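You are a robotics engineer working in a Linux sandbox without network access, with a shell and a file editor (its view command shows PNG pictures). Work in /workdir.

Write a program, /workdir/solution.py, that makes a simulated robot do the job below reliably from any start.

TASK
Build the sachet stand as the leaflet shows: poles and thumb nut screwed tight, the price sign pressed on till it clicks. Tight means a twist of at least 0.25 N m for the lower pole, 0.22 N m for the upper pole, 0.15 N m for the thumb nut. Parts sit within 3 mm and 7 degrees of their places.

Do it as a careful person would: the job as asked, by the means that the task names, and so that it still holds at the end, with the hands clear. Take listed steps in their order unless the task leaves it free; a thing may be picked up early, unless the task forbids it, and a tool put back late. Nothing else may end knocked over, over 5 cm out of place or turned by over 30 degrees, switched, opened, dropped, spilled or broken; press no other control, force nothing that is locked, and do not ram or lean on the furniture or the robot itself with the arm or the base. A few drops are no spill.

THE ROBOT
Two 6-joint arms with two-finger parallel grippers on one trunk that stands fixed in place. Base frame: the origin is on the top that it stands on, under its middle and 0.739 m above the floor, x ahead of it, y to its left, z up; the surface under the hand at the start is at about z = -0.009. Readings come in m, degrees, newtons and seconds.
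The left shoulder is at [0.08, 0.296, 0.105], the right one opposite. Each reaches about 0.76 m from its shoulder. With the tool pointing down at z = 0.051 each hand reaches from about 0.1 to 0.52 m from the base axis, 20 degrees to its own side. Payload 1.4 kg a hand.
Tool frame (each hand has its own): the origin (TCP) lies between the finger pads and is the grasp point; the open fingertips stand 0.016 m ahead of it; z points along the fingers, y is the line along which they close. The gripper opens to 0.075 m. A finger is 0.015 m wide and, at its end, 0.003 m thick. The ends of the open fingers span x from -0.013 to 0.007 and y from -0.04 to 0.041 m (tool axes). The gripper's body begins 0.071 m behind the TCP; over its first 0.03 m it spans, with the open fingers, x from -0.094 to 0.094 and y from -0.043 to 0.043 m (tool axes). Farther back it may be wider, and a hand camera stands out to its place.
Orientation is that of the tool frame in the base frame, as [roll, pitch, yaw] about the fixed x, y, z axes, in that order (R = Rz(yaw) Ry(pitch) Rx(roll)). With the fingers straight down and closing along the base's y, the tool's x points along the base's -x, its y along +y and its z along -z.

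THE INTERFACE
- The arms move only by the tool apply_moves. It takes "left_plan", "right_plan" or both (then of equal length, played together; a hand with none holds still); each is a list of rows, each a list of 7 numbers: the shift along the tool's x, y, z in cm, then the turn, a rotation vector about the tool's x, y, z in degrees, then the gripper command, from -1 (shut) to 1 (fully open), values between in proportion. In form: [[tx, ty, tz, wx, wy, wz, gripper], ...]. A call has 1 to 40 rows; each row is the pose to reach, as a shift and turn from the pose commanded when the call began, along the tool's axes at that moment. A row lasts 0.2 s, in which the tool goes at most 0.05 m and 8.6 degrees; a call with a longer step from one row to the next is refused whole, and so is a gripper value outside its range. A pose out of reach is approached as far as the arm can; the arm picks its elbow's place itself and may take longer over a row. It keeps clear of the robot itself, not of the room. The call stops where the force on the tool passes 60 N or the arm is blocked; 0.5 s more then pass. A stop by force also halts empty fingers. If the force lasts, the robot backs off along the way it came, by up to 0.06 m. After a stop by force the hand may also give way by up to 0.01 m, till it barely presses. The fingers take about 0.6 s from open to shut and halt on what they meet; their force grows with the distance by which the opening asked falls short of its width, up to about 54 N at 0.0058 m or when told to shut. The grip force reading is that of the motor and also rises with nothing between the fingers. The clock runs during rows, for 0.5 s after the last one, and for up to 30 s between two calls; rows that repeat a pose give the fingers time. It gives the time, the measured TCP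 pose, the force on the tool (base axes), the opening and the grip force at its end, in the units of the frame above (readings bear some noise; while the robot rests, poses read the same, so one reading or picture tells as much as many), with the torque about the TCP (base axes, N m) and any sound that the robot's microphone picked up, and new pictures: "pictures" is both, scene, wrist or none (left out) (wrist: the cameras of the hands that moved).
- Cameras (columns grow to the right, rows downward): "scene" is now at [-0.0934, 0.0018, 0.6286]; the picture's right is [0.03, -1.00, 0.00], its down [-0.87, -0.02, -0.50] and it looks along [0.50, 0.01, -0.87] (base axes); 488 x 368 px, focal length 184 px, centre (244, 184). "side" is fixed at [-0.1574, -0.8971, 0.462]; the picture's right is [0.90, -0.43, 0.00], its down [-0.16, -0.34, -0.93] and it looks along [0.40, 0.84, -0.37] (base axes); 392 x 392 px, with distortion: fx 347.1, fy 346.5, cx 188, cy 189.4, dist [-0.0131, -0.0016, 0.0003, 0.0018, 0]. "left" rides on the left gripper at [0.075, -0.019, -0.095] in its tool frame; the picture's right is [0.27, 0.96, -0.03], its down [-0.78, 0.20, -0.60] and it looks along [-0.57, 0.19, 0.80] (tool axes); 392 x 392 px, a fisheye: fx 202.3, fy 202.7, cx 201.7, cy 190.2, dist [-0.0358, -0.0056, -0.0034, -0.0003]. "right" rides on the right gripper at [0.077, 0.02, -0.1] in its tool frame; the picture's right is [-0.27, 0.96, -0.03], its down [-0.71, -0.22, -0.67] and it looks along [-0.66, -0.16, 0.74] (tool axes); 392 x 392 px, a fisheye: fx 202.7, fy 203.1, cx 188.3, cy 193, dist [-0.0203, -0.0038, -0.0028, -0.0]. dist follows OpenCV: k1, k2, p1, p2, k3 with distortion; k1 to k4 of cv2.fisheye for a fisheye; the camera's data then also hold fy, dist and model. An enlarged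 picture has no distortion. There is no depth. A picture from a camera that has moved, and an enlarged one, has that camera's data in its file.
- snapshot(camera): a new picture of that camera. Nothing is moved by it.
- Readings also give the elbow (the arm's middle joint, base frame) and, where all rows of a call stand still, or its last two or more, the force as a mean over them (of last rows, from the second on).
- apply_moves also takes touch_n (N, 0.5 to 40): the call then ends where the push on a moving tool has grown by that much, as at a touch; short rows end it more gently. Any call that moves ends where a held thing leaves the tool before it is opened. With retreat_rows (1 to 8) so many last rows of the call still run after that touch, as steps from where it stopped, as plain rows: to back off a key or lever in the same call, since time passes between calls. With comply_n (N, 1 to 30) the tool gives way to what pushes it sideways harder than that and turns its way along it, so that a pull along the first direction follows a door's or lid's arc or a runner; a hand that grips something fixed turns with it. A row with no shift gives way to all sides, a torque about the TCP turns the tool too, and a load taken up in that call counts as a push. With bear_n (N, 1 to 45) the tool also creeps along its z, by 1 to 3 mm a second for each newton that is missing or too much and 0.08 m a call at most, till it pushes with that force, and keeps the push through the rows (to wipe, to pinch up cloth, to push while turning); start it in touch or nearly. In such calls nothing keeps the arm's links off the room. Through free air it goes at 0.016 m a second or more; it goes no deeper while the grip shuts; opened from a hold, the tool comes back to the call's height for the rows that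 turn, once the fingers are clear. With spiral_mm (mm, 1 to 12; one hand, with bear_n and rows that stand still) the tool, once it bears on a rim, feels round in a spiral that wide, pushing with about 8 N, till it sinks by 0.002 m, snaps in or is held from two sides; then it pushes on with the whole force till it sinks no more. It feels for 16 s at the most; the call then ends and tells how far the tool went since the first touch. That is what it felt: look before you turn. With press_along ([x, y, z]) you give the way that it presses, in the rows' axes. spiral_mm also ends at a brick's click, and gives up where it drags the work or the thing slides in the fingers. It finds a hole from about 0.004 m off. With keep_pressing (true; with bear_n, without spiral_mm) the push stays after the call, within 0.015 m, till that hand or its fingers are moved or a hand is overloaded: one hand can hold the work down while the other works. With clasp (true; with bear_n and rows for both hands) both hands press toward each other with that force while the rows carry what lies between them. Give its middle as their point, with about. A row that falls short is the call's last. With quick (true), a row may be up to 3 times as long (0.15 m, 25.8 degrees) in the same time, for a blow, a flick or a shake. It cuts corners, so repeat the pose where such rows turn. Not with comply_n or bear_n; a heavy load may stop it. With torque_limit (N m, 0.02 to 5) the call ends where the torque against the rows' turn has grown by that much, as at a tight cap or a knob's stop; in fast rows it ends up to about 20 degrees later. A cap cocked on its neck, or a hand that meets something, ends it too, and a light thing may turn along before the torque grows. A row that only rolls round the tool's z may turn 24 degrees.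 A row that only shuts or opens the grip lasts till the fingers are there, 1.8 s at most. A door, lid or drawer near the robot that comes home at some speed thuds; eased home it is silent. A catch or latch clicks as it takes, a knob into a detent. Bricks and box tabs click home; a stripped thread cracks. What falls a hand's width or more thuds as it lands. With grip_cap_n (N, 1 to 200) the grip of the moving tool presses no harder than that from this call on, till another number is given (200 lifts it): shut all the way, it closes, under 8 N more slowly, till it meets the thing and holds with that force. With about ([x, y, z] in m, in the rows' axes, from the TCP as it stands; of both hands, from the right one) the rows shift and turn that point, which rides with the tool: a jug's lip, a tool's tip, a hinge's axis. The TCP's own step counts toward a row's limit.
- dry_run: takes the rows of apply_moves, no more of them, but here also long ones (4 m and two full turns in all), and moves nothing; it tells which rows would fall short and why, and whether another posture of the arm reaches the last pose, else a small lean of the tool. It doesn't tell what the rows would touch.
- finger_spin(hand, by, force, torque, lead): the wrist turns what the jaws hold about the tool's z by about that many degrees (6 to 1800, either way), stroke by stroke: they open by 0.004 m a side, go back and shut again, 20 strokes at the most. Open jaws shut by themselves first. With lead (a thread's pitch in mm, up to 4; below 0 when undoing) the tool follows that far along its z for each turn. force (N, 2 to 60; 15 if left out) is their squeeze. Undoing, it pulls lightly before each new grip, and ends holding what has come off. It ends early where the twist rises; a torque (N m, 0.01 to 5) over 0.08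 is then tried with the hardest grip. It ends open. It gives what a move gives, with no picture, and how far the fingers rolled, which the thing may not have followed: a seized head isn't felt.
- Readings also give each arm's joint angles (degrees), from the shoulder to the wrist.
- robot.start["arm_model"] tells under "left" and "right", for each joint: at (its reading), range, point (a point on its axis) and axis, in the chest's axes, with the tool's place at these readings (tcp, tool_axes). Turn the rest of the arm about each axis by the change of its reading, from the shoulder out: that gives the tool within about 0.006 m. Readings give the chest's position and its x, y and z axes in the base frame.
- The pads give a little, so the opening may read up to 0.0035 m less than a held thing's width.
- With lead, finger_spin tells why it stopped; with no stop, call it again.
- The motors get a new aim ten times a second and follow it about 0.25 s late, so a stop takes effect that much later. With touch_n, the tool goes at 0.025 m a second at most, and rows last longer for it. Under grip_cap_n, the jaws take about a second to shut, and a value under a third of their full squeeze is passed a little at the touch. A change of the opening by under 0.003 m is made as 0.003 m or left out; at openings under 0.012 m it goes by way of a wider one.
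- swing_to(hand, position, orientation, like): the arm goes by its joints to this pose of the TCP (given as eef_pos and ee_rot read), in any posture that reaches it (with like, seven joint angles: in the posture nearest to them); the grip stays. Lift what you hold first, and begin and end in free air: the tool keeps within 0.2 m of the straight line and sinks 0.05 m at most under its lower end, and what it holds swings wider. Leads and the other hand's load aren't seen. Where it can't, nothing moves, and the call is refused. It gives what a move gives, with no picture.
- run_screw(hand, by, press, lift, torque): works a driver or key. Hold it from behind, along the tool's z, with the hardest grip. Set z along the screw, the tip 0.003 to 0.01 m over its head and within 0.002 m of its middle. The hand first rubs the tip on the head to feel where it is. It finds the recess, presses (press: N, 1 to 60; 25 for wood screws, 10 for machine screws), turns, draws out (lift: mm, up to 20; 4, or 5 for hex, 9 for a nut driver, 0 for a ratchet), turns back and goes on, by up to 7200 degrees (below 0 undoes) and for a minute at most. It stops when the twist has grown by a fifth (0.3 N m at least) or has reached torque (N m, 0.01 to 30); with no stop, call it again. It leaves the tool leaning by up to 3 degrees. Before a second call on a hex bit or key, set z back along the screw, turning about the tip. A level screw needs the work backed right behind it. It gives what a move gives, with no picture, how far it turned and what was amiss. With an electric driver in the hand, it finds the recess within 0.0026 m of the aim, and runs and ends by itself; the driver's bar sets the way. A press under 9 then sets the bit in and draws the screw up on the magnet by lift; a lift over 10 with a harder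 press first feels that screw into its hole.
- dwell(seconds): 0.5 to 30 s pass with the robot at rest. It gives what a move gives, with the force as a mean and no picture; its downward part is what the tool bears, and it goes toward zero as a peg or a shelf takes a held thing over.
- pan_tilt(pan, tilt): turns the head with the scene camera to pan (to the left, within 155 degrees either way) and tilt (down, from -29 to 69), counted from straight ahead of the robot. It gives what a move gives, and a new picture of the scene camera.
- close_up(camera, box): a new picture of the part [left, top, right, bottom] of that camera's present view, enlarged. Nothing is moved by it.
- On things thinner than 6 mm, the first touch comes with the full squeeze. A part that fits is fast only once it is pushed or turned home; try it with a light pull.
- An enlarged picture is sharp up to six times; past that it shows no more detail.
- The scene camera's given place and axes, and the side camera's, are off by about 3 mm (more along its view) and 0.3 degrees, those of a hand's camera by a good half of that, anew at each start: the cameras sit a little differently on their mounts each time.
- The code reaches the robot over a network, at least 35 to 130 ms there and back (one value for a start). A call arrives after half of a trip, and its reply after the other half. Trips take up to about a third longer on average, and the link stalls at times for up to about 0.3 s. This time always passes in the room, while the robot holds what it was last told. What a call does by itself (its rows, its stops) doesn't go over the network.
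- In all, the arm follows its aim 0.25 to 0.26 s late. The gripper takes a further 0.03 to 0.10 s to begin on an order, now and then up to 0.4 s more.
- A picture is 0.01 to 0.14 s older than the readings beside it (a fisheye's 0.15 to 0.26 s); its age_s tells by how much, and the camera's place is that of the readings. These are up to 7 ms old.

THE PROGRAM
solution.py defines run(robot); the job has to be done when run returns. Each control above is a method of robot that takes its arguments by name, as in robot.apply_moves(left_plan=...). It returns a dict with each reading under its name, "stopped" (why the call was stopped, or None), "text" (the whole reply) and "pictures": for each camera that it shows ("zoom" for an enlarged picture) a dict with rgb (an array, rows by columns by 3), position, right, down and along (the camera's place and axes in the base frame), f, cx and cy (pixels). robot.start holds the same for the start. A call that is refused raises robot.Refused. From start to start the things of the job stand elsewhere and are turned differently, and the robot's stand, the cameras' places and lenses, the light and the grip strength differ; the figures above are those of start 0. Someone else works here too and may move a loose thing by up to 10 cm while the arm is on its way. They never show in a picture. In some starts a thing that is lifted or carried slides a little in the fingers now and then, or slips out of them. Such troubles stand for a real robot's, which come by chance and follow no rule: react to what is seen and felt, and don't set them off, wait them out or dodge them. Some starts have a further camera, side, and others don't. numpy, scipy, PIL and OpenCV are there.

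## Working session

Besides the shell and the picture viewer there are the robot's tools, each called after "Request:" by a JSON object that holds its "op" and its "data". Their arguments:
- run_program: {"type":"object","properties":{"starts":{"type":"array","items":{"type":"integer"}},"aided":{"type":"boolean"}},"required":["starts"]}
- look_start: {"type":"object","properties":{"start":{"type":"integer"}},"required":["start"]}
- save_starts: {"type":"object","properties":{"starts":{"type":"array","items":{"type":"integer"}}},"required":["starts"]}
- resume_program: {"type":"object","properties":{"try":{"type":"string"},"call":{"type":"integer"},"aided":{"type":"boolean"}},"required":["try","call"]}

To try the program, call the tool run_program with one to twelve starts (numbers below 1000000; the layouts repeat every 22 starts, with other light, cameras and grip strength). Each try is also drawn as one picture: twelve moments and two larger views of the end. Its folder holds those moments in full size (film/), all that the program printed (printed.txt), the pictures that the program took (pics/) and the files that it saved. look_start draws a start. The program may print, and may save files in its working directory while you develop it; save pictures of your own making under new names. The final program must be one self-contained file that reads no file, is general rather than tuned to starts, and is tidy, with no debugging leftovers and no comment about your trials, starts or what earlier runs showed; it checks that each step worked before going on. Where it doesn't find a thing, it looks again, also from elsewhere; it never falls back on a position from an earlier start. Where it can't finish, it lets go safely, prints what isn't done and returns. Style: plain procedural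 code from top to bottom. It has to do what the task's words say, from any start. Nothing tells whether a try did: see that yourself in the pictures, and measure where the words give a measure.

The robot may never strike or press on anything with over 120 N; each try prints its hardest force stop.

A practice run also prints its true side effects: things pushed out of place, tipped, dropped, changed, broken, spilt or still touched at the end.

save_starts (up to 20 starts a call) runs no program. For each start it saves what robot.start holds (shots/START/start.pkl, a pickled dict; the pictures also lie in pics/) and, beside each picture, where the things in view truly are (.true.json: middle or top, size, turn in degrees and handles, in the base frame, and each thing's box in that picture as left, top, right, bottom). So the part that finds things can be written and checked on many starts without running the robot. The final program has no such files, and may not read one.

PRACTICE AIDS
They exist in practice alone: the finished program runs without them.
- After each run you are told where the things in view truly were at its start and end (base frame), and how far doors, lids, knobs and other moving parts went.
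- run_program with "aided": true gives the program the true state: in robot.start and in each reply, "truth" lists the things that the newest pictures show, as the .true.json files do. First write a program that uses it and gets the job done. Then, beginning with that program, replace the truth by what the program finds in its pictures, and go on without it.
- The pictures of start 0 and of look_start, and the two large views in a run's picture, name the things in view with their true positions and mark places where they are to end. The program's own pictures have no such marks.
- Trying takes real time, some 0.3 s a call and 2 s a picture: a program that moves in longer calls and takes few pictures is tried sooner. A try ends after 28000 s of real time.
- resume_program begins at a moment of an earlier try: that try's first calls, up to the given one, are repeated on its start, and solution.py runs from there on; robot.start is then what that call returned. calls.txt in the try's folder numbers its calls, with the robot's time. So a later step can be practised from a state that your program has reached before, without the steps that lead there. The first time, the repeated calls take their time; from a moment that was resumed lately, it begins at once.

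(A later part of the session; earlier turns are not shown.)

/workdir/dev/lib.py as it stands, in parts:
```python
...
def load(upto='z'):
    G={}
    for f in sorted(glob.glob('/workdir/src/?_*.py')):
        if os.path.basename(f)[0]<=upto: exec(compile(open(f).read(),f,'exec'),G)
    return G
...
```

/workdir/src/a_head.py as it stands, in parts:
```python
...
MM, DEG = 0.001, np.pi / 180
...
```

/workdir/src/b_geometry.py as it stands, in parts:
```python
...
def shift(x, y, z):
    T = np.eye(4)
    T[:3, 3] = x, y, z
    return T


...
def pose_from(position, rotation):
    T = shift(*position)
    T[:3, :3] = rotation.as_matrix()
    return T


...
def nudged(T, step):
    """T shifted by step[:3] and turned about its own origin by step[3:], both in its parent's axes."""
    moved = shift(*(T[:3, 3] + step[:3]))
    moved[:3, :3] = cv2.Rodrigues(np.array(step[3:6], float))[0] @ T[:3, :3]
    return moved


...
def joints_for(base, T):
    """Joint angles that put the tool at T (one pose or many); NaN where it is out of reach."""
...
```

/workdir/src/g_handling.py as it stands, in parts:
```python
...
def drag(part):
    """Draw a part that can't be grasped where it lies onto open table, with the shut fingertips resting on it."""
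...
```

Request:
{"op": "run_program", "data": {"starts": [44,45,46,47,48,49,50,51,52,53,54,55], "aided": true}}

```text
start 44: the program ran to its end; ended at 1966 s after 1128 calls; force stops 0; side effects: none; picture: runs/022_start44/film.png
truly, at the start (base frame, m): stand foot middle [0.367, -0.145, 0.012], turned 101.0 degrees; collar middle [0.339, 0.037, -0.002], turned -59.0 degrees; slotted hub middle [0.352, 0.192, 0.002], turned -12.0 degrees; hook arm middle [0.099, 0.002, 0.004], turned 108.0 degrees; hook arm middle [0.166, -0.24, 0.004], turned -36.0 degrees; hook arm middle [0.249, -0.004, 0.004], turned -110.0 degrees; hook arm middle [0.221, 0.103, 0.004], turned -138.0 degrees; hook arm middle [0.139, -0.024, 0.004], turned -87.0 degrees; hook arm middle [0.466, 0.037, 0.004], turned -115.0 degrees; hub cover middle [0.413, -0.403, -0.005], turned 106.0 degrees; lower pole middle [0.209, -0.133, 0.004], turned -123.0 degrees; upper pole middle [0.492, -0.244, 0.054], turned -118.0 degrees; thumb nut middle [0.262, -0.29, -0.003], turned 159.0 degrees; price sign middle [0.176, -0.353, 0.008], turned 105.0 degrees; rosette middle [0.347, -0.512, 0.0], turned -44.0 degrees; rosette middle [0.428, -0.551, 0.0], turned -125.0 degrees
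truly, at the end (base frame, m): stand foot middle [0.357, -0.145, 0.012], turned 86.0 degrees; collar middle [0.356, -0.145, 0.016], turned -96.0 degrees; slotted hub middle [0.357, -0.144, 0.181], turned -128.0 degrees; hook arm middle [0.337, -0.096, 0.186], turned 112.0 degrees; hook arm middle [0.389, -0.103, 0.186], turned 52.0 degrees; hook arm middle [0.325, -0.185, 0.186], turned -128.0 degrees; hook arm middle [0.376, -0.193, 0.186], turned -68.0 degrees; hook arm middle [0.305, -0.137, 0.186], turned 172.0 degrees; hook arm middle [0.408, -0.152, 0.186], turned -8.0 degrees; hub cover middle [0.356, -0.145, 0.196], turned 145.0 degrees; lower pole middle [0.357, -0.145, 0.065], turned 48.0 degrees; upper pole middle [0.357, -0.145, 0.159], turned 4.0 degrees; thumb nut middle [0.357, -0.145, 0.206], turned -171.0 degrees; price sign middle [0.357, -0.145, 0.229], turned -151.0 degrees; plug-in bulb middle [0.213, -0.498, 0.001], turned -106.0 degrees; plug-in bulb middle [0.164, -0.479, 0.001], turned -46.0 degrees
s sign 60 1; s hook 490 1; s sign 972 1; s sign 994 1; s sign 1031 1; s sign 1052 1; The sachet stand is built.
calls 1128 real s 3168

start 45: the program ran to its end; ended at 2710 s after 1910 calls; force stops 0; side effects: none; picture: runs/022_start45/film.png
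truly, at the start (base frame, m): stand foot middle [0.356, -0.074, 0.021], turned -109.0 degrees; collar middle [0.266, -0.25, 0.007], turned 112.0 degrees; slotted hub middle [0.125, -0.102, 0.011], turned -50.0 degrees; hook arm middle [0.185, 0.233, 0.013], turned -139.0 degrees; hook arm middle [0.253, -0.006, 0.013], turned -112.0 degrees; hook arm middle [0.471, -0.119, 0.013], turned -94.0 degrees; hook arm middle [0.419, 0.125, 0.013], turned -54.0 degrees; hook arm middle [0.468, 0.135, 0.013], turned 105.0 degrees; hook arm middle [0.336, 0.178, 0.013], turned -99.0 degrees; hub cover middle [0.35, -0.327, 0.004], turned -42.0 degrees; lower pole middle [0.279, 0.189, 0.012], turned -79.0 degrees; upper pole middle [0.494, -0.227, 0.064], turned -125.0 degrees; thumb nut middle [0.18, 0.108, 0.006], turned 137.0 degrees; price sign middle [0.265, 0.101, 0.016], turned -103.0 degrees; rosette middle [0.423, -0.403, 0.008], turned -97.0 degrees; rosette middle [0.349, -0.422, 0.008], turned -113.0 degrees
truly, at the end (base frame, m): stand foot middle [0.349, -0.072, 0.021], turned -125.0 degrees; collar middle [0.349, -0.073, 0.025], turned 79.0 degrees; slotted hub middle [0.349, -0.072, 0.193], turned -175.0 degrees; hook arm middle [0.318, -0.029, 0.199], turned 125.0 degrees; hook arm middle [0.326, -0.121, 0.199], turned -115.0 degrees; hook arm middle [0.371, -0.024, 0.199], turned 65.0 degrees; hook arm middle [0.402, -0.067, 0.199], turned 5.0 degrees; hook arm middle [0.295, -0.077, 0.199], turned -175.0 degrees; hook arm middle [0.38, -0.116, 0.199], turned -55.0 degrees; hub cover middle [0.349, -0.072, 0.209], turned 2.0 degrees; lower pole middle [0.349, -0.072, 0.075], turned 17.0 degrees; upper pole middle [0.349, -0.072, 0.172], turned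 -44.0 degrees; thumb nut middle [0.349, -0.072, 0.22], turned 83.0 degrees; price sign middle [0.349, -0.072, 0.243], turned -133.0 degrees; plug-in bulb middle [0.276, -0.426, 0.008], turned -112.0 degrees; rosette middle [0.349, -0.422, 0.008], turned -113.0 degrees
s lower pole 126 1; s upper pole 315 1; s hook 789 1; s hook 829 1; s hook 866 1; s hook 956 1; s hook 1049 1; x 4 1457; The sachet stand is built.
calls 1910 real s 4249

start 46: the program ran to its end; ended at 2153 s after 1436 calls; force stops 0; side effects: none; picture: runs/022_start46/film.png
truly, at the start (base frame, m): stand foot middle [0.371, 0.047, 0.012], turned -172.0 degrees; collar middle [0.151, 0.058, -0.002], turned 178.0 degrees; slotted hub middle [0.162, -0.141, 0.002], turned 58.0 degrees; hook arm middle [0.354, 0.425, 0.004], turned -123.0 degrees; hook arm middle [0.456, 0.203, 0.004], turned -83.0 degrees; hook arm middle [0.186, 0.465, 0.004], turned 78.0 degrees; hook arm middle [0.088, 0.146, 0.004], turned -147.0 degrees; hook arm middle [0.481, 0.333, 0.004], turned 88.0 degrees; hook arm middle [0.234, 0.256, 0.004], turned 121.0 degrees; hub cover middle [0.348, -0.164, -0.005], turned -125.0 degrees; lower pole middle [0.298, 0.254, 0.004], turned 91.0 degrees; upper pole middle [0.446, -0.1, 0.055], turned -101.0 degrees; thumb nut middle [0.368, 0.271, -0.003], turned 95.0 degrees; price sign middle [0.165, 0.384, 0.008], turned 168.0 degrees; rosette middle [0.329, -0.27, -0.001], turned -77.0 degrees; rosette middle [0.418, -0.366, -0.001], turned -63.0 degrees
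truly, at the end (base frame, m): stand foot middle [0.362, 0.05, 0.012], turned -96.0 degrees; collar middle [0.361, 0.05, 0.016], turned -72.0 degrees; slotted hub middle [0.362, 0.05, 0.184], turned 37.0 degrees; hook arm middle [0.356, 0.103, 0.19], turned 97.0 degrees; hook arm middle [0.313, 0.071, 0.19], turned 157.0 degrees; hook arm middle [0.405, 0.082, 0.19], turned 37.0 degrees; hook arm middle [0.368, -0.003, 0.19], turned -83.0 degrees; hook arm middle [0.319, 0.018, 0.19], turned -143.0 degrees; hook arm middle [0.411, 0.029, 0.19], turned -23.0 degrees; hub cover middle [0.362, 0.05, 0.199], turned -125.0 degrees; lower pole middle [0.362, 0.05, 0.066], turned 71.0 degrees; upper pole middle [0.362, 0.05, 0.162], turned -13.0 degrees; thumb nut middle [0.362, 0.05, 0.21], turned -121.0 degrees; price sign middle [0.313, 0.255, 0.008], turned 160.0 degrees; plug-in bulb middle [0.261, -0.303, -0.001], turned -84.0 degrees; plug-in bulb middle [0.299, -0.354, -0.001], turned -67.0 degrees
s sign 57 1; s lower pole 131 1; s lower pole 147 1; s lower pole 176 1; s hook 729 1; s hook 751 1; s sign 1265 1; x sign 1353; x sign 1370; x sign 1386; x sign 1402; x sign 1418; x sign 1434; Not done: sign
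calls 1436 real s 3411

start 47: the program ran to its end; ended at 855 s after 480 calls; force stops 0; side effects: none; picture: runs/022_start47/film.png
truly, at the start (base frame, m): stand foot middle [0.332, 0.036, 0.019], turned -105.0 degrees; collar middle [0.309, -0.144, 0.006], turned 61.0 degrees; slotted hub middle [0.454, 0.003, 0.01], turned -74.0 degrees; hook arm middle [0.481, 0.215, 0.012], turned -41.0 degrees; hook arm middle [0.119, 0.01, 0.012], turned -37.0 degrees; hook arm middle [0.475, 0.152, 0.012], turned -171.0 degrees; hook arm middle [0.509, 0.384, 0.012], turned -112.0 degrees; hook arm middle [0.269, -0.272, 0.012], turned 78.0 degrees; hook arm middle [0.127, 0.279, 0.012], turned 76.0 degrees; hub cover middle [0.18, -0.091, 0.003], turned 179.0 degrees; lower pole middle [0.328, 0.356, 0.011], turned -124.0 degrees; upper pole middle [0.396, -0.136, 0.061], turned -145.0 degrees; thumb nut middle [0.175, 0.056, 0.005], turned -174.0 degrees; price sign middle [0.256, 0.152, 0.015], turned 84.0 degrees; rosette middle [0.405, -0.412, 0.007], turned -71.0 degrees; rosette middle [0.304, -0.375, 0.007], turned -83.0 degrees
truly, at the end (base frame, m): stand foot middle [0.333, 0.036, 0.019], turned -105.0 degrees; collar middle [0.333, 0.036, 0.023], turned 81.0 degrees; slotted hub middle [0.454, 0.003, 0.01], turned -74.0 degrees; hook arm middle [0.481, 0.215, 0.012], turned -41.0 degrees; hook arm middle [0.119, 0.01, 0.012], turned -37.0 degrees; hook arm middle [0.475, 0.152, 0.012], turned -171.0 degrees; hook arm middle [0.509, 0.384, 0.012], turned -112.0 degrees; hook arm middle [0.269, -0.272, 0.012], turned 78.0 degrees; hook arm middle [0.127, 0.279, 0.012], turned 76.0 degrees; hub cover middle [0.18, -0.091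, 0.003], turned 179.0 degrees; lower pole middle [0.333, 0.036, 0.072], turned 65.0 degrees; upper pole middle [0.365, -0.19, 0.061], turned -174.0 degrees; thumb nut middle [0.175, 0.056, 0.005], turned -174.0 degrees; price sign middle [0.256, 0.152, 0.015], turned 84.0 degrees; plug-in bulb middle [0.232, -0.369, 0.007], turned -128.0 degrees; rosette middle [0.304, -0.375, 0.007], turned -83.0 degrees
s hook 57 1; x upper pole 289; x upper pole 325; x upper pole 361; x upper pole 397; x upper pole 433; x upper pole 469; Not done: upper pole
Not done: hub
Not done: hook 1
Not done: hook 2
Not done: hook 3
Not done: hook 4
Not done: hook 5
Not done: hook 6
Not done: cover
Not done: nut
Not done: sign
calls 480 real s 1264

start 48: the program ran to its end; ended at 914 s after 587 calls; force stops 0; side effects: none; picture: runs/022_start48/film.png
truly, at the start (base frame, m): stand foot middle [0.419, -0.12, 0.021], turned -100.0 degrees; collar middle [0.379, -0.434, 0.007], turned 12.0 degrees; slotted hub middle [0.204, -0.366, 0.011], turned -137.0 degrees; hook arm middle [0.286, -0.089, 0.013], turned -143.0 degrees; hook arm middle [0.138, 0.137, 0.013], turned -122.0 degrees; hook arm middle [0.209, -0.013, 0.013], turned 45.0 degrees; hook arm middle [0.441, 0.246, 0.013], turned -58.0 degrees; hook arm middle [0.321, 0.022, 0.013], turned 141.0 degrees; hook arm middle [0.51, 0.135, 0.013], turned 81.0 degrees; hub cover middle [0.416, 0.041, 0.004], turned -80.0 degrees; lower pole middle [0.272, -0.259, 0.012], turned 12.0 degrees; upper pole middle [0.365, -0.276, 0.062], turned -97.0 degrees; thumb nut middle [0.177, -0.172, 0.006], turned 108.0 degrees; price sign middle [0.416, 0.133, 0.016], turned 130.0 degrees; rosette middle [0.306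, -0.471, 0.008], turned -130.0 degrees; rosette middle [0.413, -0.513, 0.008], turned -77.0 degrees
truly, at the end (base frame, m): stand foot middle [0.419, -0.119, 0.021], turned -100.0 degrees; collar middle [0.419, -0.119, 0.024], turned 60.0 degrees; slotted hub middle [0.204, -0.366, 0.011], turned -137.0 degrees; hook arm middle [0.286, -0.089, 0.013], turned -143.0 degrees; hook arm middle [0.138, 0.137, 0.013], turned -122.0 degrees; hook arm middle [0.209, -0.013, 0.013], turned 45.0 degrees; hook arm middle [0.441, 0.246, 0.013], turned -58.0 degrees; hook arm middle [0.321, 0.022, 0.013], turned 141.0 degrees; hook arm middle [0.51, 0.135, 0.013], turned 81.0 degrees; hub cover middle [0.416, 0.041, 0.004], turned -80.0 degrees; lower pole middle [0.419, -0.119, 0.072], turned 173.0 degrees; upper pole middle [0.406, -0.29, 0.062], turned -85.0 degrees; thumb nut middle [0.177, -0.172, 0.006], turned 108.0 degrees; price sign middle [0.416, 0.133, 0.016], turned 130.0 degrees; plug-in bulb middle [0.242, -0.454, 0.009], turned -75.0 degrees; plug-in bulb middle [0.205, -0.442, 0.009], turned -75.0 degrees
x upper pole 336; x upper pole 384; x upper pole 432; x upper pole 480; x upper pole 528; x upper pole 576; Not done: upper pole
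Not done: hub
Not done: hook 1
Not done: hook 2
Not done: hook 3
Not done: hook 4
Not done: hook 5
Not done: hook 6
Not done: cover
Not done: nut
Not done: sign
calls 587 real s 1342

start 49: the program ran to its end; ended at 1848 s after 1150 calls; force stops 0; side effects: none; picture: runs/022_start49/film.png
truly, at the start (base frame, m): stand foot middle [0.407, 0.215, 0.019], turned -123.0 degrees; collar middle [0.464, 0.496, 0.004], turned 82.0 degrees; slotted hub middle [0.36, 0.56, 0.008], turned -62.0 degrees; hook arm middle [0.242, 0.278, 0.011], turned -126.0 degrees; hook arm middle [0.12, 0.435, 0.011], turned 14.0 degrees; hook arm middle [0.191, 0.483, 0.011], turned 104.0 degrees; hook arm middle [0.273, 0.361, 0.011], turned 160.0 degrees; hook arm middle [0.243, 0.576, 0.011], turned 145.0 degrees; hook arm middle [0.487, 0.411, 0.011], turned -7.0 degrees; hub cover middle [0.24, 0.028, 0.001], turned -170.0 degrees; lower pole middle [0.542, -0.029, 0.01], turned 138.0 degrees; upper pole middle [0.41, 0.03, 0.064], turned -90.0 degrees; thumb nut middle [0.337, 0.014, 0.003], turned -51.0 degrees; price sign middle [0.251, 0.168, 0.014], turned -49.0 degrees; rosette middle [0.416, -0.289, 0.005], turned -75.0 degrees; rosette middle [0.48, -0.256, 0.005], turned -74.0 degrees
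truly, at the end (base frame, m): stand foot middle [0.402, 0.218, 0.019], turned -129.0 degrees; collar middle [0.401, 0.219, 0.023], turned 41.0 degrees; slotted hub middle [0.402, 0.218, 0.2], turned -164.0 degrees; hook arm middle [0.388, 0.164, 0.206], turned -104.0 degrees; hook arm middle [0.416, 0.272, 0.206], turned 76.0 degrees; hook arm middle [0.442, 0.179, 0.206], turned -44.0 degrees; hook arm middle [0.348, 0.203, 0.206], turned -164.0 degrees; hook arm middle [0.456, 0.233, 0.206], turned 16.0 degrees; hook arm middle [0.361, 0.257, 0.206], turned 136.0 degrees; hub cover middle [0.401, 0.218, 0.216], turned -137.0 degrees; lower pole middle [0.402, 0.218, 0.075], turned 104.0 degrees; upper pole middle [0.402, 0.218, 0.177], turned 132.0 degrees; thumb nut middle [0.402, 0.218, 0.228], turned -71.0 degrees; price sign middle [0.402, 0.218, 0.253], turned -67.0 degrees; plug-in bulb middle [0.241, -0.279, 0.005], turned -73.0 degrees; rosette middle [0.313, -0.249, 0.005], turned -68.0 degrees
s hub 53 1; s hook 64 1; s hook 85 1; s lower pole 162 1; s lower pole 181 1; The sachet stand is built.
calls 1150 real s 3053

start 50: the program ran to its end; ended at 1536 s after 1017 calls; force stops 0; side effects: none; picture: runs/022_start50/film.png
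truly, at the start (base frame, m): stand foot middle [0.353, -0.087, 0.013], turned 174.0 degrees; collar middle [0.466, 0.035, -0.001], turned -162.0 degrees; slotted hub middle [0.168, -0.355, 0.003], turned 28.0 degrees; hook arm middle [0.165, 0.036, 0.005], turned 169.0 degrees; hook arm middle [0.204, -0.039, 0.005], turned 69.0 degrees; hook arm middle [0.452, -0.192, 0.005], turned -76.0 degrees; hook arm middle [0.179, 0.149, 0.005], turned 54.0 degrees; hook arm middle [0.324, 0.369, 0.005], turned -85.0 degrees; hook arm middle [0.361, 0.083, 0.005], turned -72.0 degrees; hub cover middle [0.221, -0.208, -0.005], turned 27.0 degrees; lower pole middle [0.437, 0.177, 0.004], turned 137.0 degrees; upper pole middle [0.368, -0.227, 0.059], turned -92.0 degrees; thumb nut middle [0.283, 0.107, -0.003], turned 143.0 degrees; price sign middle [0.517, 0.229, 0.009], turned -167.0 degrees; rosette middle [0.419, -0.432, -0.001], turned -60.0 degrees; rosette middle [0.254, -0.433, -0.001], turned -112.0 degrees
truly, at the end (base frame, m): stand foot middle [0.354, -0.087, 0.013], turned 174.0 degrees; collar middle [0.354, -0.088, 0.018], turned 159.0 degrees; slotted hub middle [0.168, -0.355, 0.003], turned 28.0 degrees; hook arm middle [0.165, 0.036, 0.005], turned 169.0 degrees; hook arm middle [0.204, -0.039, 0.005], turned 69.0 degrees; hook arm middle [0.409, 0.238, -0.003], turned -118.0 degrees; hook arm middle [0.179, 0.149, 0.005], turned 54.0 degrees; hook arm middle [0.324, 0.369, 0.005], turned -85.0 degrees; hook arm middle [0.361, 0.083, 0.005], turned -72.0 degrees; hub cover middle [0.221, -0.208, -0.005], turned 27.0 degrees; lower pole middle [0.354, -0.087, 0.07], turned -6.0 degrees; upper pole middle [0.457, -0.22, 0.004], turned 44.0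 degrees; thumb nut middle [0.283, 0.107, -0.003], turned 143.0 degrees; price sign middle [0.517, 0.229, 0.009], turned -167.0 degrees; rosette middle [0.419, -0.432, -0.001], turned -60.0 degrees; rosette middle [0.254, -0.433, -0.001], turned -112.0 degrees
s hub 60 1; s lower pole 162 1; s upper pole 400 1; s upper pole 435 1; s upper pole 454 1; s upper pole 473 1; s upper pole 503 1; x upper pole 677; x upper pole 859; x upper pole 987; search(part)):
                                                            ~~~~~~^^^^^^
  File "solution.py", line 2224, in search
    assert D.searches < 25
           ^^^^^^^^^^^^^^^
AssertionError

calls 1017 real s 1799

start 51: the program ran to its end; ended at 1861 s after 1152 calls; force stops 0; side effects: none; picture: runs/022_start51/film.png
truly, at the start (base frame, m): stand foot middle [0.359, 0.176, 0.013], turned 102.0 degrees; collar middle [0.422, 0.326, -0.001], turned -143.0 degrees; slotted hub middle [0.203, -0.013, 0.003], turned -167.0 degrees; hook arm middle [0.213, 0.136, 0.005], turned 148.0 degrees; hook arm middle [0.499, -0.07, 0.005], turned -92.0 degrees; hook arm middle [0.371, 0.433, 0.005], turned 83.0 degrees; hook arm middle [0.424, 0.476, 0.005], turned 128.0 degrees; hook arm middle [0.156, 0.222, 0.005], turned 155.0 degrees; hook arm middle [0.087, 0.46, 0.005], turned -22.0 degrees; hub cover middle [0.372, -0.142, -0.004], turned 43.0 degrees; lower pole middle [0.325, 0.306, 0.005], turned -38.0 degrees; upper pole middle [0.44, 0.01, 0.058], turned -50.0 degrees; thumb nut middle [0.371, -0.023, -0.002], turned -79.0 degrees; price sign middle [0.44, 0.576, 0.009], turned 141.0 degrees; rosette middle [0.451, -0.269, 0.0], turned -99.0 degrees; rosette middle [0.408, -0.352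, 0.0], turned -146.0 degrees
truly, at the end (base frame, m): stand foot middle [0.358, 0.181, 0.013], turned 24.0 degrees; collar middle [0.357, 0.182, 0.018], turned 117.0 degrees; slotted hub middle [0.357, 0.181, 0.19], turned -177.0 degrees; hook arm middle [0.387, 0.136, 0.196], turned -57.0 degrees; hook arm middle [0.382, 0.23, 0.196], turned 63.0 degrees; hook arm middle [0.303, 0.178, 0.196], turned -177.0 degrees; hook arm middle [0.412, 0.184, 0.196], turned 3.0 degrees; hook arm middle [0.327, 0.227, 0.196], turned 123.0 degrees; hook arm middle [0.333, 0.132, 0.196], turned -117.0 degrees; hub cover middle [0.358, 0.182, 0.206], turned 78.0 degrees; lower pole middle [0.358, 0.181, 0.068], turned 47.0 degrees; upper pole middle [0.358, 0.181, 0.168], turned 81.0 degrees; thumb nut middle [0.358, 0.181, 0.217], turned -176.0 degrees; price sign middle [0.358, 0.181, 0.241], turned 80.0 degrees; plug-in bulb middle [0.295, -0.304, 0.001], turned -139.0 degrees; plug-in bulb middle [0.224, -0.314, 0.001], turned -46.0 degrees
s lower pole 123 1; s upper pole 302 1; s hook 632 1; s hook 826 1; s hook 847 1; s hook 906 1; The sachet stand is built.
calls 1152 real s 2929

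start 52: the program ran to its end; ended at 2034 s after 1191 calls; force stops 0; side effects: none; picture: runs/022_start52/film.png
truly, at the start (base frame, m): stand foot middle [0.383, 0.069, 0.018], turned -68.0 degrees; collar middle [0.1, -0.164, 0.004], turned 142.0 degrees; slotted hub middle [0.233, -0.299, 0.008], turned -40.0 degrees; hook arm middle [0.105, 0.033, 0.01], turned -129.0 degrees; hook arm middle [0.195, 0.074, 0.01], turned 163.0 degrees; hook arm middle [0.234, 0.03, 0.01], turned 6.0 degrees; hook arm middle [0.15, 0.188, 0.01], turned -13.0 degrees; hook arm middle [0.16, 0.273, 0.01], turned -149.0 degrees; hook arm middle [0.321, 0.216, 0.01], turned -124.0 degrees; hub cover middle [0.363, -0.294, 0.0], turned 93.0 degrees; lower pole middle [0.249, -0.142, 0.009], turned -152.0 degrees; upper pole middle [0.363, -0.153, 0.063], turned -102.0 degrees; thumb nut middle [0.464, 0.215, 0.003], turned -129.0 degrees; price sign middle [0.276, 0.356, 0.013], turned 178.0 degrees; rosette middle [0.456, -0.359, 0.005], turned -140.0 degrees; rosette middle [0.375, -0.393, 0.005], turned -64.0 degrees
truly, at the end (base frame, m): stand foot middle [0.383, 0.069, 0.018], turned -69.0 degrees; collar middle [0.384, 0.07, 0.022], turned -157.0 degrees; slotted hub middle [0.383, 0.07, 0.196], turned -71.0 degrees; hook arm middle [0.347, 0.028, 0.202], turned -131.0 degrees; hook arm middle [0.365, 0.122, 0.202], turned 109.0 degrees; hook arm middle [0.401, 0.017, 0.202], turned -71.0 degrees; hook arm middle [0.437, 0.059, 0.202], turned -11.0 degrees; hook arm middle [0.42, 0.111, 0.202], turned 49.0 degrees; hook arm middle [0.329, 0.08, 0.202], turned 169.0 degrees; hub cover middle [0.383, 0.07, 0.212], turned 133.0 degrees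; lower pole middle [0.383, 0.069, 0.074], turned 129.0 degrees; upper pole middle [0.383, 0.069, 0.174], turned 52.0 degrees; thumb nut middle [0.383, 0.069, 0.223], turned 63.0 degrees; price sign middle [0.383, 0.069, 0.247], turned 78.0 degrees; plug-in bulb middle [0.243, -0.36, 0.006], turned -118.0 degrees; plug-in bulb middle [0.313, -0.389, 0.006], turned -49.0 degrees
s hook 484 1; s hook 505 1; s hook 616 1; s cover 971 1; s sign 1133 1; The sachet stand is built.
calls 1191 real s 3326

start 53: the program ran to its end; ended at 2041 s after 1399 calls; force stops 0; side effects: sachet up was dropped, not set down; picture: runs/022_start53/film.png
truly, at the start (base frame, m): stand foot middle [0.338, -0.039, 0.014], turned 92.0 degrees; collar middle [0.108, -0.189, 0.0], turned 176.0 degrees; slotted hub middle [0.234, -0.133, 0.004], turned -2.0 degrees; hook arm middle [0.298, 0.354, 0.006], turned -6.0 degrees; hook arm middle [0.167, -0.038, 0.006], turned -26.0 degrees; hook arm middle [0.23, 0.027, 0.006], turned -85.0 degrees; hook arm middle [0.382, 0.196, 0.006], turned -65.0 degrees; hook arm middle [0.002, -0.167, 0.006], turned -16.0 degrees; hook arm middle [0.209, 0.19, 0.006], turned -69.0 degrees; hub cover middle [0.22, -0.286, -0.002], turned 66.0 degrees; lower pole middle [0.298, 0.24, 0.006], turned -172.0 degrees; upper pole middle [0.324, -0.147, 0.054], turned -101.0 degrees; thumb nut middle [0.169, 0.072, 0.0], turned -88.0 degrees; price sign middle [0.425, 0.253, 0.009], turned -81.0 degrees; rosette middle [0.33, -0.393, 0.002], turned -65.0 degrees; rosette middle [0.343, -0.474, 0.002], turned -77.0 degrees
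truly, at the end (base frame, m): stand foot middle [0.338, -0.04, 0.014], turned 92.0 degrees; collar middle [0.338, -0.04, 0.018], turned -140.0 degrees; slotted hub middle [0.234, -0.133, 0.004], turned -2.0 degrees; hook arm middle [0.298, 0.354, 0.006], turned -6.0 degrees; hook arm middle [0.167, -0.038, 0.006], turned -26.0 degrees; hook arm middle [0.23, 0.027, 0.006], turned -85.0 degrees; hook arm middle [0.388, 0.203, -0.001], turned -21.0 degrees; hook arm middle [0.002, -0.167, 0.006], turned -16.0 degrees; hook arm middle [0.209, 0.19, 0.006], turned -69.0 degrees; hub cover middle [0.22, -0.286, -0.002], turned 66.0 degrees; lower pole middle [0.338, -0.04, 0.064], turned 132.0 degrees; upper pole middle [0.45, -0.106, 0.005], turned -6.0 degrees; thumb nut middle [0.169, 0.072, 0.0], turned -88.0 degrees; price sign middle [0.425, 0.253, 0.009], turned -81.0 degrees; rosette middle [0.252, -0.454, 0.002], turned -39.0 degrees; rosette middle [0.343, -0.474, 0.002], turned -77.0 degrees
s collar 65 1; s lower pole 128 1; x lower pole 229; x lower pole 284; s lower pole 284 1; s lower pole 308 1; x upper pole 557; x upper pole 617; s upper pole 617 1; s upper pole 655 1; s upper pole 684 1; search(part)):
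                                                            ~~~~~~^^^^^^
  File "solution.py", line 2224, in search
    assert D.searches < 25
           ^^^^^^^^^^^^^^^
AssertionError

calls 1399 real s 2768

start 54: the program ran to its end; ended at 2059 s after 1227 calls; force stops 0; side effects: none; picture: runs/022_start54/film.png
truly, at the start (base frame, m): stand foot middle [0.361, -0.006, 0.02], turned -114.0 degrees; collar middle [0.405, 0.236, 0.006], turned -22.0 degrees; slotted hub middle [0.25, -0.225, 0.01], turned 160.0 degrees; hook arm middle [0.447, 0.14, 0.012], turned 150.0 degrees; hook arm middle [0.165, 0.289, 0.012], turned 75.0 degrees; hook arm middle [0.249, 0.062, 0.012], turned 77.0 degrees; hook arm middle [0.34, 0.189, 0.012], turned 32.0 degrees; hook arm middle [0.481, 0.042, 0.012], turned 69.0 degrees; hook arm middle [0.241, 0.184, 0.012], turned -34.0 degrees; hub cover middle [0.138, 0.116, 0.003], turned -60.0 degrees; lower pole middle [0.381, 0.348, 0.011], turned 75.0 degrees; upper pole middle [0.411, -0.149, 0.061], turned -89.0 degrees; thumb nut middle [0.426, -0.266, 0.005], turned 44.0 degrees; price sign middle [0.504, 0.296, 0.015], turned -136.0 degrees; rosette middle [0.409, -0.393, 0.007], turned -72.0 degrees; rosette middle [0.278, -0.308, 0.007], turned -144.0 degrees
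truly, at the end (base frame, m): stand foot middle [0.348, -0.005, 0.02], turned 151.0 degrees; collar middle [0.347, -0.004, 0.023], turned 110.0 degrees; slotted hub middle [0.348, -0.004, 0.185], turned 63.0 degrees; hook arm middle [0.325, -0.05, 0.19], turned -117.0 degrees; hook arm middle [0.32, 0.038, 0.19], turned 123.0 degrees; hook arm middle [0.376, -0.047, 0.19], turned -57.0 degrees; hook arm middle [0.399, -0.001, 0.19], turned 3.0 degrees; hook arm middle [0.371, 0.041, 0.19], turned 63.0 degrees; hook arm middle [0.297, -0.007, 0.19], turned -177.0 degrees; hub cover middle [0.348, -0.005, 0.199], turned -117.0 degrees; lower pole middle [0.348, -0.005, 0.071], turned 104.0 degrees; upper pole middle [0.348, -0.005, 0.164], turned 136.0 degrees; thumb nut middle [0.348, -0.005, 0.21], turned 12.0 degrees; price sign middle [0.348, -0.005, 0.232], turned -169.0 degrees; rosette middle [0.278, -0.308, 0.007], turned -144.0 degrees; plug-in bulb middle [0.177, -0.38, 0.008], turned -68.0 degrees
s hook 575 1; s hook 596 1; s sign 1171 1; The sachet stand is built.
calls 1227 real s 3251

start 55: the program ran to its end; ended at 2311 s after 1410 calls; force stops 0; side effects: none; picture: runs/022_start55/film.png
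truly, at the start (base frame, m): stand foot middle [0.331, 0.045, 0.016], turned -79.0 degrees; collar middle [0.347, 0.255, 0.001], turned -59.0 degrees; slotted hub middle [0.23, 0.322, 0.005], turned 36.0 degrees; hook arm middle [0.171, 0.033, 0.008], turned 122.0 degrees; hook arm middle [0.437, -0.171, 0.008], turned 24.0 degrees; hook arm middle [0.219, 0.107, 0.008], turned -98.0 degrees; hook arm middle [0.373, 0.403, 0.008], turned -66.0 degrees; hook arm middle [0.347, 0.191, 0.008], turned -32.0 degrees; hook arm middle [0.412, 0.249, 0.008], turned 84.0 degrees; hub cover middle [0.326, -0.297, -0.002], turned -41.0 degrees; lower pole middle [0.44, 0.081, 0.007], turned 96.0 degrees; upper pole middle [0.415, -0.029, 0.06], turned -114.0 degrees; thumb nut middle [0.148, -0.245, 0.0], turned -78.0 degrees; price sign middle [0.311, -0.125, 0.011], turned 45.0 degrees; rosette middle [0.411, -0.349, 0.002], turned -99.0 degrees; rosette middle [0.37, -0.402, 0.002], turned -66.0 degrees
truly, at the end (base frame, m): stand foot middle [0.33, 0.045, 0.016], turned -79.0 degrees; collar middle [0.33, 0.045, 0.02], turned -107.0 degrees; slotted hub middle [0.33, 0.045, 0.195], turned 165.0 degrees; hook arm middle [0.382, 0.3, 0.008], turned -179.0 degrees; hook arm middle [0.437, -0.171, 0.008], turned 24.0 degrees; hook arm middle [0.525, -0.212, -0.001], turned -95.0 degrees; hook arm middle [0.344, -0.009, 0.201], turned -75.0 degrees; hook arm middle [0.277, 0.06, 0.201], turned 165.0 degrees; hook arm middle [0.384, 0.03, 0.201], turned -15.0 degrees; hub cover middle [0.303, -0.309, -0.002], turned 17.0 degrees; lower pole middle [0.33, 0.045, 0.071], turned -178.0 degrees; upper pole middle [0.33, 0.045, 0.172], turned -87.0 degrees; thumb nut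 middle [0.148, -0.245, 0.0], turned -78.0 degrees; price sign middle [0.329, -0.239, 0.011], turned 97.0 degrees; rosette middle [0.411, -0.349, 0.002], turned -99.0 degrees; rosette middle [0.37, -0.402, 0.002], turned -66.0 degrees
s hook 445 1; s hook 464 1; s hook 483 1; s hook 525 1; s hook 544 1; s hook 587 1; s hook 606 1; x 2 640; x 4 939; x 4 1154; search(part)):
                                                            ~~~~~~^^^^^^
  File "solution.py", line 2224, in search
    assert D.searches < 25
           ^^^^^^^^^^^^^^^
AssertionError

calls 1410 real s 2923
```

```bash
cd /workdir && ./dv 022_start47 205 289 'fit|PLAN|TWIST|TIGHT|HEIGHT|STEP|stopped|EDGE|DRY' 150 | tail -42; echo; ./dv 022_start48 285 336 'fit|PLAN|TWIST|TIGHT|HEIGHT|STEP|stopped|EDGE|DRY' 150 | tail -24
```

```text
[224] TIGHT [-.14 -.04 0. .08 .19 .33 .41 .45 .51] [-.8,.5,6.8]
[231] fit left collar sup .83 sh .64 sur 3 mm [.5 .5 -.8] deg [-.7 3.9 -3.2]
[232] fit left lower pole sup .67 sh 1.00 sur 0 mm [.1 .1 -.3] deg [-.2 -.6 .8]
[233] fit scene collar sup .91 sh .65 sur 3 mm [0. -.2 -.1] deg [0. -.2 -.3]
[234] fit scene lower pole sup .76 sh .52 sur 4 mm [.2 .1 -1.8] deg [-.9 -5.6 -8.6]
[234] HEIGHT lower pole True .5516527229711343
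[234] STEP lower pole True
[234] PLAN upper pole 5.0 left -.82 False
[235] fit scene upper pole sup .74 sh 1.00 sur 0 mm [0. 0. -.1] deg [-.1 .2 .2]
[237] fit left upper pole sup .76 sh 1.00 sur 1 mm [-.1 -1.6 .9] deg [.8 -4.5 1.5]
[239] fit left upper pole sup .78 sh 1.00 sur 3 mm [.1 -.2 2.] deg [-1.2 10.9 -2.8]
[242] PLAN upper pole 4.8 left -.82 False
[244] fit left upper pole sup .78 sh 1.00 sur 1 mm [-.5 -.4 1.5] deg [-.1 1.1 -.2]
[246] fit left upper pole sup .66 sh 1.00 sur 1 mm [.1 -.7 1.5] deg [.1 -.5 .4]
[252] fit left upper pole sup .77 sh .77 sur 1 mm [.1 -0. 1.6] deg [-1.5 .2 0.]
[253] fit scene collar sup .91 sh .65 sur 3 mm [-.1 0. -.1] deg [0. -.2 -.2]
[254] fit scene lower pole sup .81 sh .37 sur 2 mm [.3 .2 -1.1] deg [-.2 -5.1 -8.2]
[256] fit left upper pole sup .78 sh .72 sur 0 mm [.2 -0. .3] deg [-.4 -.1 .2]
[257] fit left collar sup .88 sh .67 sur 1 mm [-.1 .7 .5] deg [-.1 -0. -.1]
[258] fit left lower pole sup .71 sh .81 sur 1 mm [-.1 .2 -.1] deg [-1.3 7.3 -2.5]
[260] fit left upper pole sup .76 sh .71 sur 0 mm [.1 -.2 -.6] deg [.1 -.1 .1]
[261] fit left collar sup .88 sh .67 sur 1 mm [0. .4 .2] deg [-.1 -.1 0.]
[262] fit left lower pole sup .74 sh .68 sur 1 mm [-0. 0. .1] deg [.6 -7.1 2.2]
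[264] fit left upper pole sup .75 sh .68 sur 1 mm [-.1 .1 0.] deg [2. -1.8 .7]
[265] EDGE upper pole 116 0 [-7.2 -0. 113.4 .9 .8 20.5] 114.81929519496059
[267] EDGE upper pole 116 1 [-3.8 .5 113.9 .2 .4 20.5] 115.31090922823378
[269] fit left upper pole sup .80 sh .71 sur 1 mm [-.1 .1 0.] deg [2.1 -4.8 1.4]
[270] fit left collar sup .88 sh .67 sur 1 mm [-.2 .7 .3] deg [-1. 1.9 -.8]
[271] fit left lower pole sup .72 sh .83 sur 0 mm [-.1 -.1 .1] deg [-.2 -.3 .1]
[272] EDGE upper pole 116 2 [-.6 -4. 113.6 0. 1.6 20.6] 114.9436556691743
[274] EDGE upper pole 116 3 [-2.7 -1. 113.3 0. .9 20.5] 114.68101837942572
[276] fit left upper pole sup .79 sh .69 sur 1 mm [-.1 -0. .5] deg [1.1 4.7 -1.2]
[277] fit left collar sup .87 sh .67 sur 1 mm [.3 .6 .6] deg [-.1 -.3 .1]
[278] fit left lower pole sup .73 sh .71 sur 0 mm [-0. -.1 .2] deg [-.3 .1 -.1]
[279] EDGE upper pole 116 4 [-5.2 1.2 113.4 .5 .8 21.2] 114.71088411810182
[281] EDGE upper pole 116 5 [-6.2 -.1 113.4 .6 .6 20.6] 114.72306238249062
[283] fit left upper pole sup .78 sh .68 sur 1 mm [-.1 -.1 .2] deg [1.3 -1.1 .3]
[284] fit left collar sup .87 sh .67 sur 2 mm [-.4 -.6 -1.5] deg [-.4 -1.5 .2]
[285] fit left lower pole sup .73 sh .76 sur 5 mm [.8 -.7 .1] deg [-.3 .5 -.2]
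[286] EDGE upper pole 116 6 [-2.7 -1.6 113.9 -.3 .1 20.4] 115.24040896275885
[288] EDGE upper pole 116 7 [-5.1 -.3 113.8 .2 .5 20.3] 115.21000375050079
[289] STEP upper pole False

[306] EDGE upper pole 116 0 [-10.3 -4.3 112.7 1.1 .8 82.5] 114.47373035877713
[308] EDGE upper pole 116 1 [-9.7 -3.1 112.4 1. .9 82.3] 114.16496511881432
[310] fit right upper pole sup .82 sh .56 sur 1 mm [.1 -0. 1.] deg [.1 2.2 -.4]
[311] fit right collar sup .89 sh .67 sur 1 mm [-.4 .6 .1] deg [-.1 -.5 .2]
[312] fit right lower pole sup .69 sh .71 sur 0 mm [0. -.2 .5] deg [-.2 .7 -.1]
[313] fit scene collar sup .91 sh .65 sur 3 mm [.5 -.2 2.2] deg [-.3 -3. -4.7]
[314] fit scene lower pole sup .55 sh .72 sur 1 mm [-.3 0. -1.6] deg [-.2 -4.1 -7.]
[315] EDGE upper pole 116 2 [-4.6 -3.9 112.6 -.3 .9 82.5] 114.36678714881985
[317] EDGE upper pole 116 3 [-5. -2.8 112.7 -.2 .8 82.6] 114.42443433157862
[319] fit right upper pole sup .85 sh .57 sur 1 mm [.1 .1 .6] deg [1.1 1.3 -.1]
[320] fit right collar sup .89 sh .67 sur 1 mm [.3 .6 .5] deg [-0. .1 0.]
[321] fit right lower pole sup .70 sh .75 sur 0 mm [.1 -.2 .5] deg [-.3 .2 0.]
[322] fit scene collar sup .91 sh .65 sur 3 mm [.4 .1 -.5] deg [.5 2.9 4.4]
[323] fit scene lower pole sup .55 sh .74 sur 1 mm [.2 -.3 -.1] deg [-.2 -.1 -.5]
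[324] EDGE upper pole 116 4 [-1.6 -3.5 112.3 -.6 .8 82.3] 114.0332654449339
[326] EDGE upper pole 116 5 [-5.5 -1.9 112.5 0. .6 82.6] 114.18973211591934
[328] fit right upper pole sup .85 sh .57 sur 0 mm [.1 0. .7] deg [.1 .2 .1]
[329] fit right collar sup .88 sh .67 sur 1 mm [.3 .5 .3] deg [-0. -0. .1]
[330] fit right lower pole sup .68 sh .78 sur 0 mm [.1 -.1 .4] deg [-.1 .5 -.1]
[331] fit scene collar sup .91 sh .65 sur 3 mm [.4 -0. -.5] deg [.5 2.9 4.4]
[332] fit scene lower pole sup .57 sh .73 sur 1 mm [.2 -.5 -.1] deg [-0. -0. .2]
[333] EDGE upper pole 116 6 [-.9 -1.6 112.4 -.7 .6 82.5] 114.0580002616115
[335] EDGE upper pole 116 7 [-4.4 -1.6 112.4 -.1 .5 82.5] 114.06267319858063
[336] STEP upper pole False
```

```bash
cd /workdir && ./dv 022_start47 195 266 'apply|swing|TWIST' 330 | sed -E 's/M \[[^]]*\]//' | awk 'NR<14 || NR>26' | cut -c1-420 | head -34; grep -h "stopped" runs/022_start47/dbg.txt | tail -1 | cut -c150-700
```

```text
[195] mv l 30,'grip_cap_n': 22,'torque_limit': .2} t 352.3 [.3296,.044,.0925] F [-2.2,2.2,.4]  w .0239 21.6
[196] mv l 13,'grip_cap_n': 22,'torque_limit': .2} t 355.6 [.3296,.0471,.092] F [2.6,-.6,-.1]  w .0239 21.6
[196] TWIST 4 True .03 h 2.5 41
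[197] mv l 23} t 361.1 [.3359,.0401,.096] F [-.9,1.3,-1.1]  w .0428 .1
[198] mv l 11} t 363.9 [.3347,.0443,.0927] F [2.5,-2.1,1.0]  w .0428 .0
[199] mv l 30,'grip_cap_n': 22,'torque_limit': .2} t 373.1 [.3293,.0443,.0917] F [-2.0,2.3,1.2]  w .0239 22.3
[200] mv l 13,'grip_cap_n': 22,'torque_limit': .2} t 376.3 [.3297,.0473,.0916] F [3.2,-.3,1.1]  w .0239 22.5
[200] TWIST 5 True .06 h 1.8 41
[201] mv l 23} t 381.8 [.3349,.0421,.0951] F [-1.6,.5,-2.2]  w .0428 .1
[202] mv l 11} t 384.6 [.3324,.0479,.0916] F [.1,-.2,-.7]  w .0428 .0
[205] mv l 30,'grip_cap_n': 22,'torque_limit': .2} t 393.6 [.3294,.0425,.0904] F [-2.1,1.7,-.2]  w .0239 21.7
[206] mv l 13,'grip_cap_n': 22,'torque_limit': .2} t 397.7 [.3289,.0462,.0902] F [2.4,-.1,.2]  w .0239 21.7
[206] TWIST 6 True .06 h .9 41
[223] mv l 4} t 425.8 [.3349,.0442,.0896] F [1.0,-1.5,8.5]  w .0238 57.7
[224] mv l 4} t 427.2 [.3344,.0438,.0896] F [-.8,.5,6.8]  w .0238 57.6
[225] mv l 4} t 428.7 [.3337,.0435,.0903] F [1.0,-.8,4.2]  w .0238 56.8
[226] mv l 2} t 429.7 [.3336,.0434,.0903] F [2.0,-1.7,3.6]  w .0238 56.7
[227] mv l 2} t 430.9 [.335,.0425,.0904] F [1.2,-.7,1.0]  w .0286 .1
[228] mv l 2} t 432.2 [.335,.0426,.0905] F [1.2,-.9,1.1]  w .0427 .2
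[229] mv l 2,'grip_cap_n': 200} t 433.2 [.335,.0426,.0905] F [.9,.4,1.2]  w .0427 .0
[230] mv l 8} t 435.4 [.3331,.0342,.1299] F [-.6,2.8,-1.5]  w .0427 .1
[236] mv l 28} t 442.6 [.374,-.0982,.1189] F [-.2,-.3,1.8]  w .0427 .0
[238] mv l 8} t 444.9 [.3882,-.1123,.0776] F [-.9,2.2,.0]  w .0427 .1
[240] mv l 7} t 447.1 [.4031,-.1296,.0645] F [-2.4,3.8,-.7]  w .0427 .0
[241] mv l 3} t 448.4 [.4003,-.1293,.0608] F [2.0,-2.9,.6]  w .0427 .0
[242] mv l 3} t 449.6 [.4001,-.1294,.0609] F [2.1,-2.6,-.1]  w .0427 .1
[243] mv l 9} t 452.0 [.3602,-.1091,.1117] F [1.7,-3.4,.8]  w .0427 .2
[245] mv l 7} t 454.2 [.3857,-.1193,.0826] F [.4,-.1,1.2]  w .0427 .1
[247] mv l 7} t 456.4 [.4036,-.1289,.0657] F [-2.8,3.7,-.7]  w .0427 .0
[248] mv l 3} t 457.6 [.4,-.1295,.0643] F [1.7,-2.5,-.1]  w .0427 .0
[249] mv l 3} t 458.8 [.3968,-.1277,.0588] F [1.6,-2.1,.4]  w .0427 .1
[250] mv l 2} t 460.1 [.3968,-.128,.0589] F [2.8,-3.1,1.6]  w .0238 56.6
[251] mv l 7} t 462.1 [.3959,-.1275,.0937] F [-2.2,4.1,-3.1]  w .0238 56.6
[255] mv l 11} t 465.3 [.3252,.0417,.189] F [.0,-1.5,-.6]  w .0238 57.1
6] w 0.0239 22.5 stopped in row 9 (left hand): the torque grew by the amount asked; the commanded pose is now the measured one
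```

```bash
cd /workdir && cat > dev/jl.py <<'E'
import sys; sys.path.insert(0,'dev')
from lib import *
G=load('b'); globals().update(G); np.set_printoptions(precision=2,suppress=True,linewidth=170,sign=' ')
run=glob.glob('runs/'+sys.argv[1])[0]
for e in pickle.load(open(run+'/events.pkl','rb')):
    if e[0]=='move' and int(sys.argv[2])<=e[1]<=int(sys.argv[3]) and e[4]=='apply_moves':
        h='left' if 'left_plan' in e[5] else 'right'; B=shift(.06,.3 if h=='left' else -.3,0); r=e[2]
        q=joints_for(B,pose_from(r[h+'_eef_pos'],Rotation.from_euler('xyz',r[h+'_ee_rot'],degrees=True))); a=joints_for(B,e[3][h])
        kw=e[5][h+'_plan']; a2=joints_for(B,e[3][h]@nudged(np.eye(4),np.r_[np.array(kw[-1][:3])/100,np.array(kw[-1][3:6])*DEG]))
        print(e[1],len(kw),q.round(1),'lead',a2-q,r[h+'_contact_force'])
E
python dev/jl.py 022_start47 236 265; python - <<'E'
import pickle,glob
for f in sorted(glob.glob('/workdir/runs/022_start47/ck_*'))[:4]:
    n,s=pickle.load(open(f,'rb')); print(n,s['arms'][0].drag.round(2).tolist())
E
```

```text
236 28 [-52.   32.   68.3  46.6   4.1  12.3] lead [-0.84  0.12  2.74 -2.05 -1.78 -2.54] [-0.2, -0.3, 1.8]
238 8 [-51.5  37.9  68.   41.6   2.8  10.4] lead [-0.06  0.32  1.31 -1.6  -1.82 -2.31] [-0.9, 2.2, 0.0]
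240 7 [-51.8  42.9  63.2  40.1   5.   13.4] lead [-0.74  0.1   0.99 -1.98 -0.6  -1.29] [-2.4, 3.8, -0.7]
241 3 [-51.9  42.7  64.3  39.5   4.3  13.1] lead [-0.88 -1.9   2.21 -1.55 -1.5  -2.33] [2.0, -2.9, 0.6]
242 3 [-51.9  42.6  64.3  39.5   4.4  13.2] lead [-0.96 -2.09  2.4  -1.54 -1.71 -2.55] [2.1, -2.6, -0.1]
243 9 [-56.2  36.1  62.5  53.1  15.1  29.6] lead [-0.69 -2.92  3.06 -0.65 -0.49 -1.52] [1.7, -3.4, 0.8]
245 7 [-54.2  40.5  62.3  47.1  13.6  27.8] lead [-0.05  0.31  2.44 -1.99 -1.75 -2.68] [0.4, -0.1, 1.2]
247 7 [-53.1  44.9  58.9  45.1  12.8  26.5] lead [-0.33 -0.01  1.34 -2.55 -1.6  -2.4 ] [-2.8, 3.7, -0.7]
248 3 [-53.5  44.5  59.8  44.7  12.9  26.4] lead [-0.95 -2.2   3.38 -2.19 -1.66 -2.33] [1.7, -2.5, -0.1]
249 3 [-53.7  44.5  60.8  44.5  12.9  26.5] lead [-0.98 -2.35  2.47 -2.04 -1.68 -2.36] [1.6, -2.1, 0.4]
250 2 [-53.7  44.5  60.8  44.5  12.7  26.4] lead [-1.   -2.35  2.48 -1.98 -1.53 -2.24] [2.8, -3.1, 1.6]
251 7 [-53.7  46.   49.9  54.7  12.6  26.3] lead [-0.95 -0.4   0.75 -1.13 -1.44 -2.18] [-2.2, 4.1, -3.1]
255 11 [-50.5  13.3  75.8  74.9  26.2  57.5] lead [ 0.82 -2.28  1.91 -1.66  0.12 -2.88] [0.0, -1.5, -0.6]
259 6 [-49.8  13.1  78.5  72.   25.7  57. ] lead [ 0.71 -2.83  2.17 -3.11 -1.2  -3.48] [1.1, -1.9, 0.3]
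263 5 [-49.6  12.   81.2  70.4  25.9  57.2] lead [ 0.74 -2.12  1.6  -3.21  0.41 -3.71] [0.2, -2.4, 0.8]
265 5 [-49.6  10.8  83.   68.8  26.1  57.7] lead [ 0.72 -1.41  2.49 -3.86  0.83 -3.92] [0.7, -1.9, 3.7]
69 [[-0.25, 0.06, -0.02, 0.49, 0.18, 0.1], [0.13, -0.14, 0.03, 0.06, -0.02, -0.11]]
105 [[-0.05, -0.08, -0.23, -0.09, 0.1, -0.11], [0.11, -0.0, -0.01, 0.2, -0.12, -0.04]]
234 [[-0.11, 0.09, -0.57, -0.15, 0.17, 0.11], [-0.05, 0.02, -0.59, 0.11, -0.21, -0.16]]
289 [[-0.62, -0.7, 0.7, -0.7, -0.34, -0.7], [0.41, -0.7, 0.7, -0.7, -0.68, -0.7]]
```

```bash
cd /workdir && grep -h "stopped" runs/02[02]*/dbg.txt | sed -E 's/.*stopped in row [0-9]+ \([a-z]+ hand\)//' | cut -c1-200 | sort | uniq -c; grep -h -B1 "swing_to" runs/022_start47/dbg.txt | cut -c1-330 | head -4; for r in runs/020*; do grep -H "stopped" $r/dbg.txt | cut -c1-45; done
```

```text
      2 : the arm was blocked; the commanded pose is now the measured one
      4 : the held thing left the tool; the commanded pose is now the measured one
    114 : the torque grew by the amount asked; the commanded pose is now the measured one
[11] OPTION foot 0.66 [ 0.32  0.04 -0.  ] 0 [0. 0. 1.] False True
[12]    swing_to {'hand': 'left', 'position': [0.37, 0.22, 0.33], 'orientation': [179.9, 40.3, 164.8]} t 33.4 [0.3704, 0.2166, 0.333] F [-0.2, 0.4, 0.8] M [0.02, -0.02, 0.0] w 0.0751 0.0
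[13]    swing_to {'hand': 'right', 'position': [0.38, -0.3, 0.33], 'orientation': [-179.9, 40.5, 179.9]} t 34.2 [0.3823, -0.2998, 0.3333] F [0.0, 1.5, -0.3] M [0.03, 0.0, 0.0] w 0.0751 0.1
runs/020_start27/dbg.txt:[272]    apply_moves
runs/020_start27/dbg.txt:[353]    apply_moves
runs/020_start31/dbg.txt:[1133]    apply_move
```

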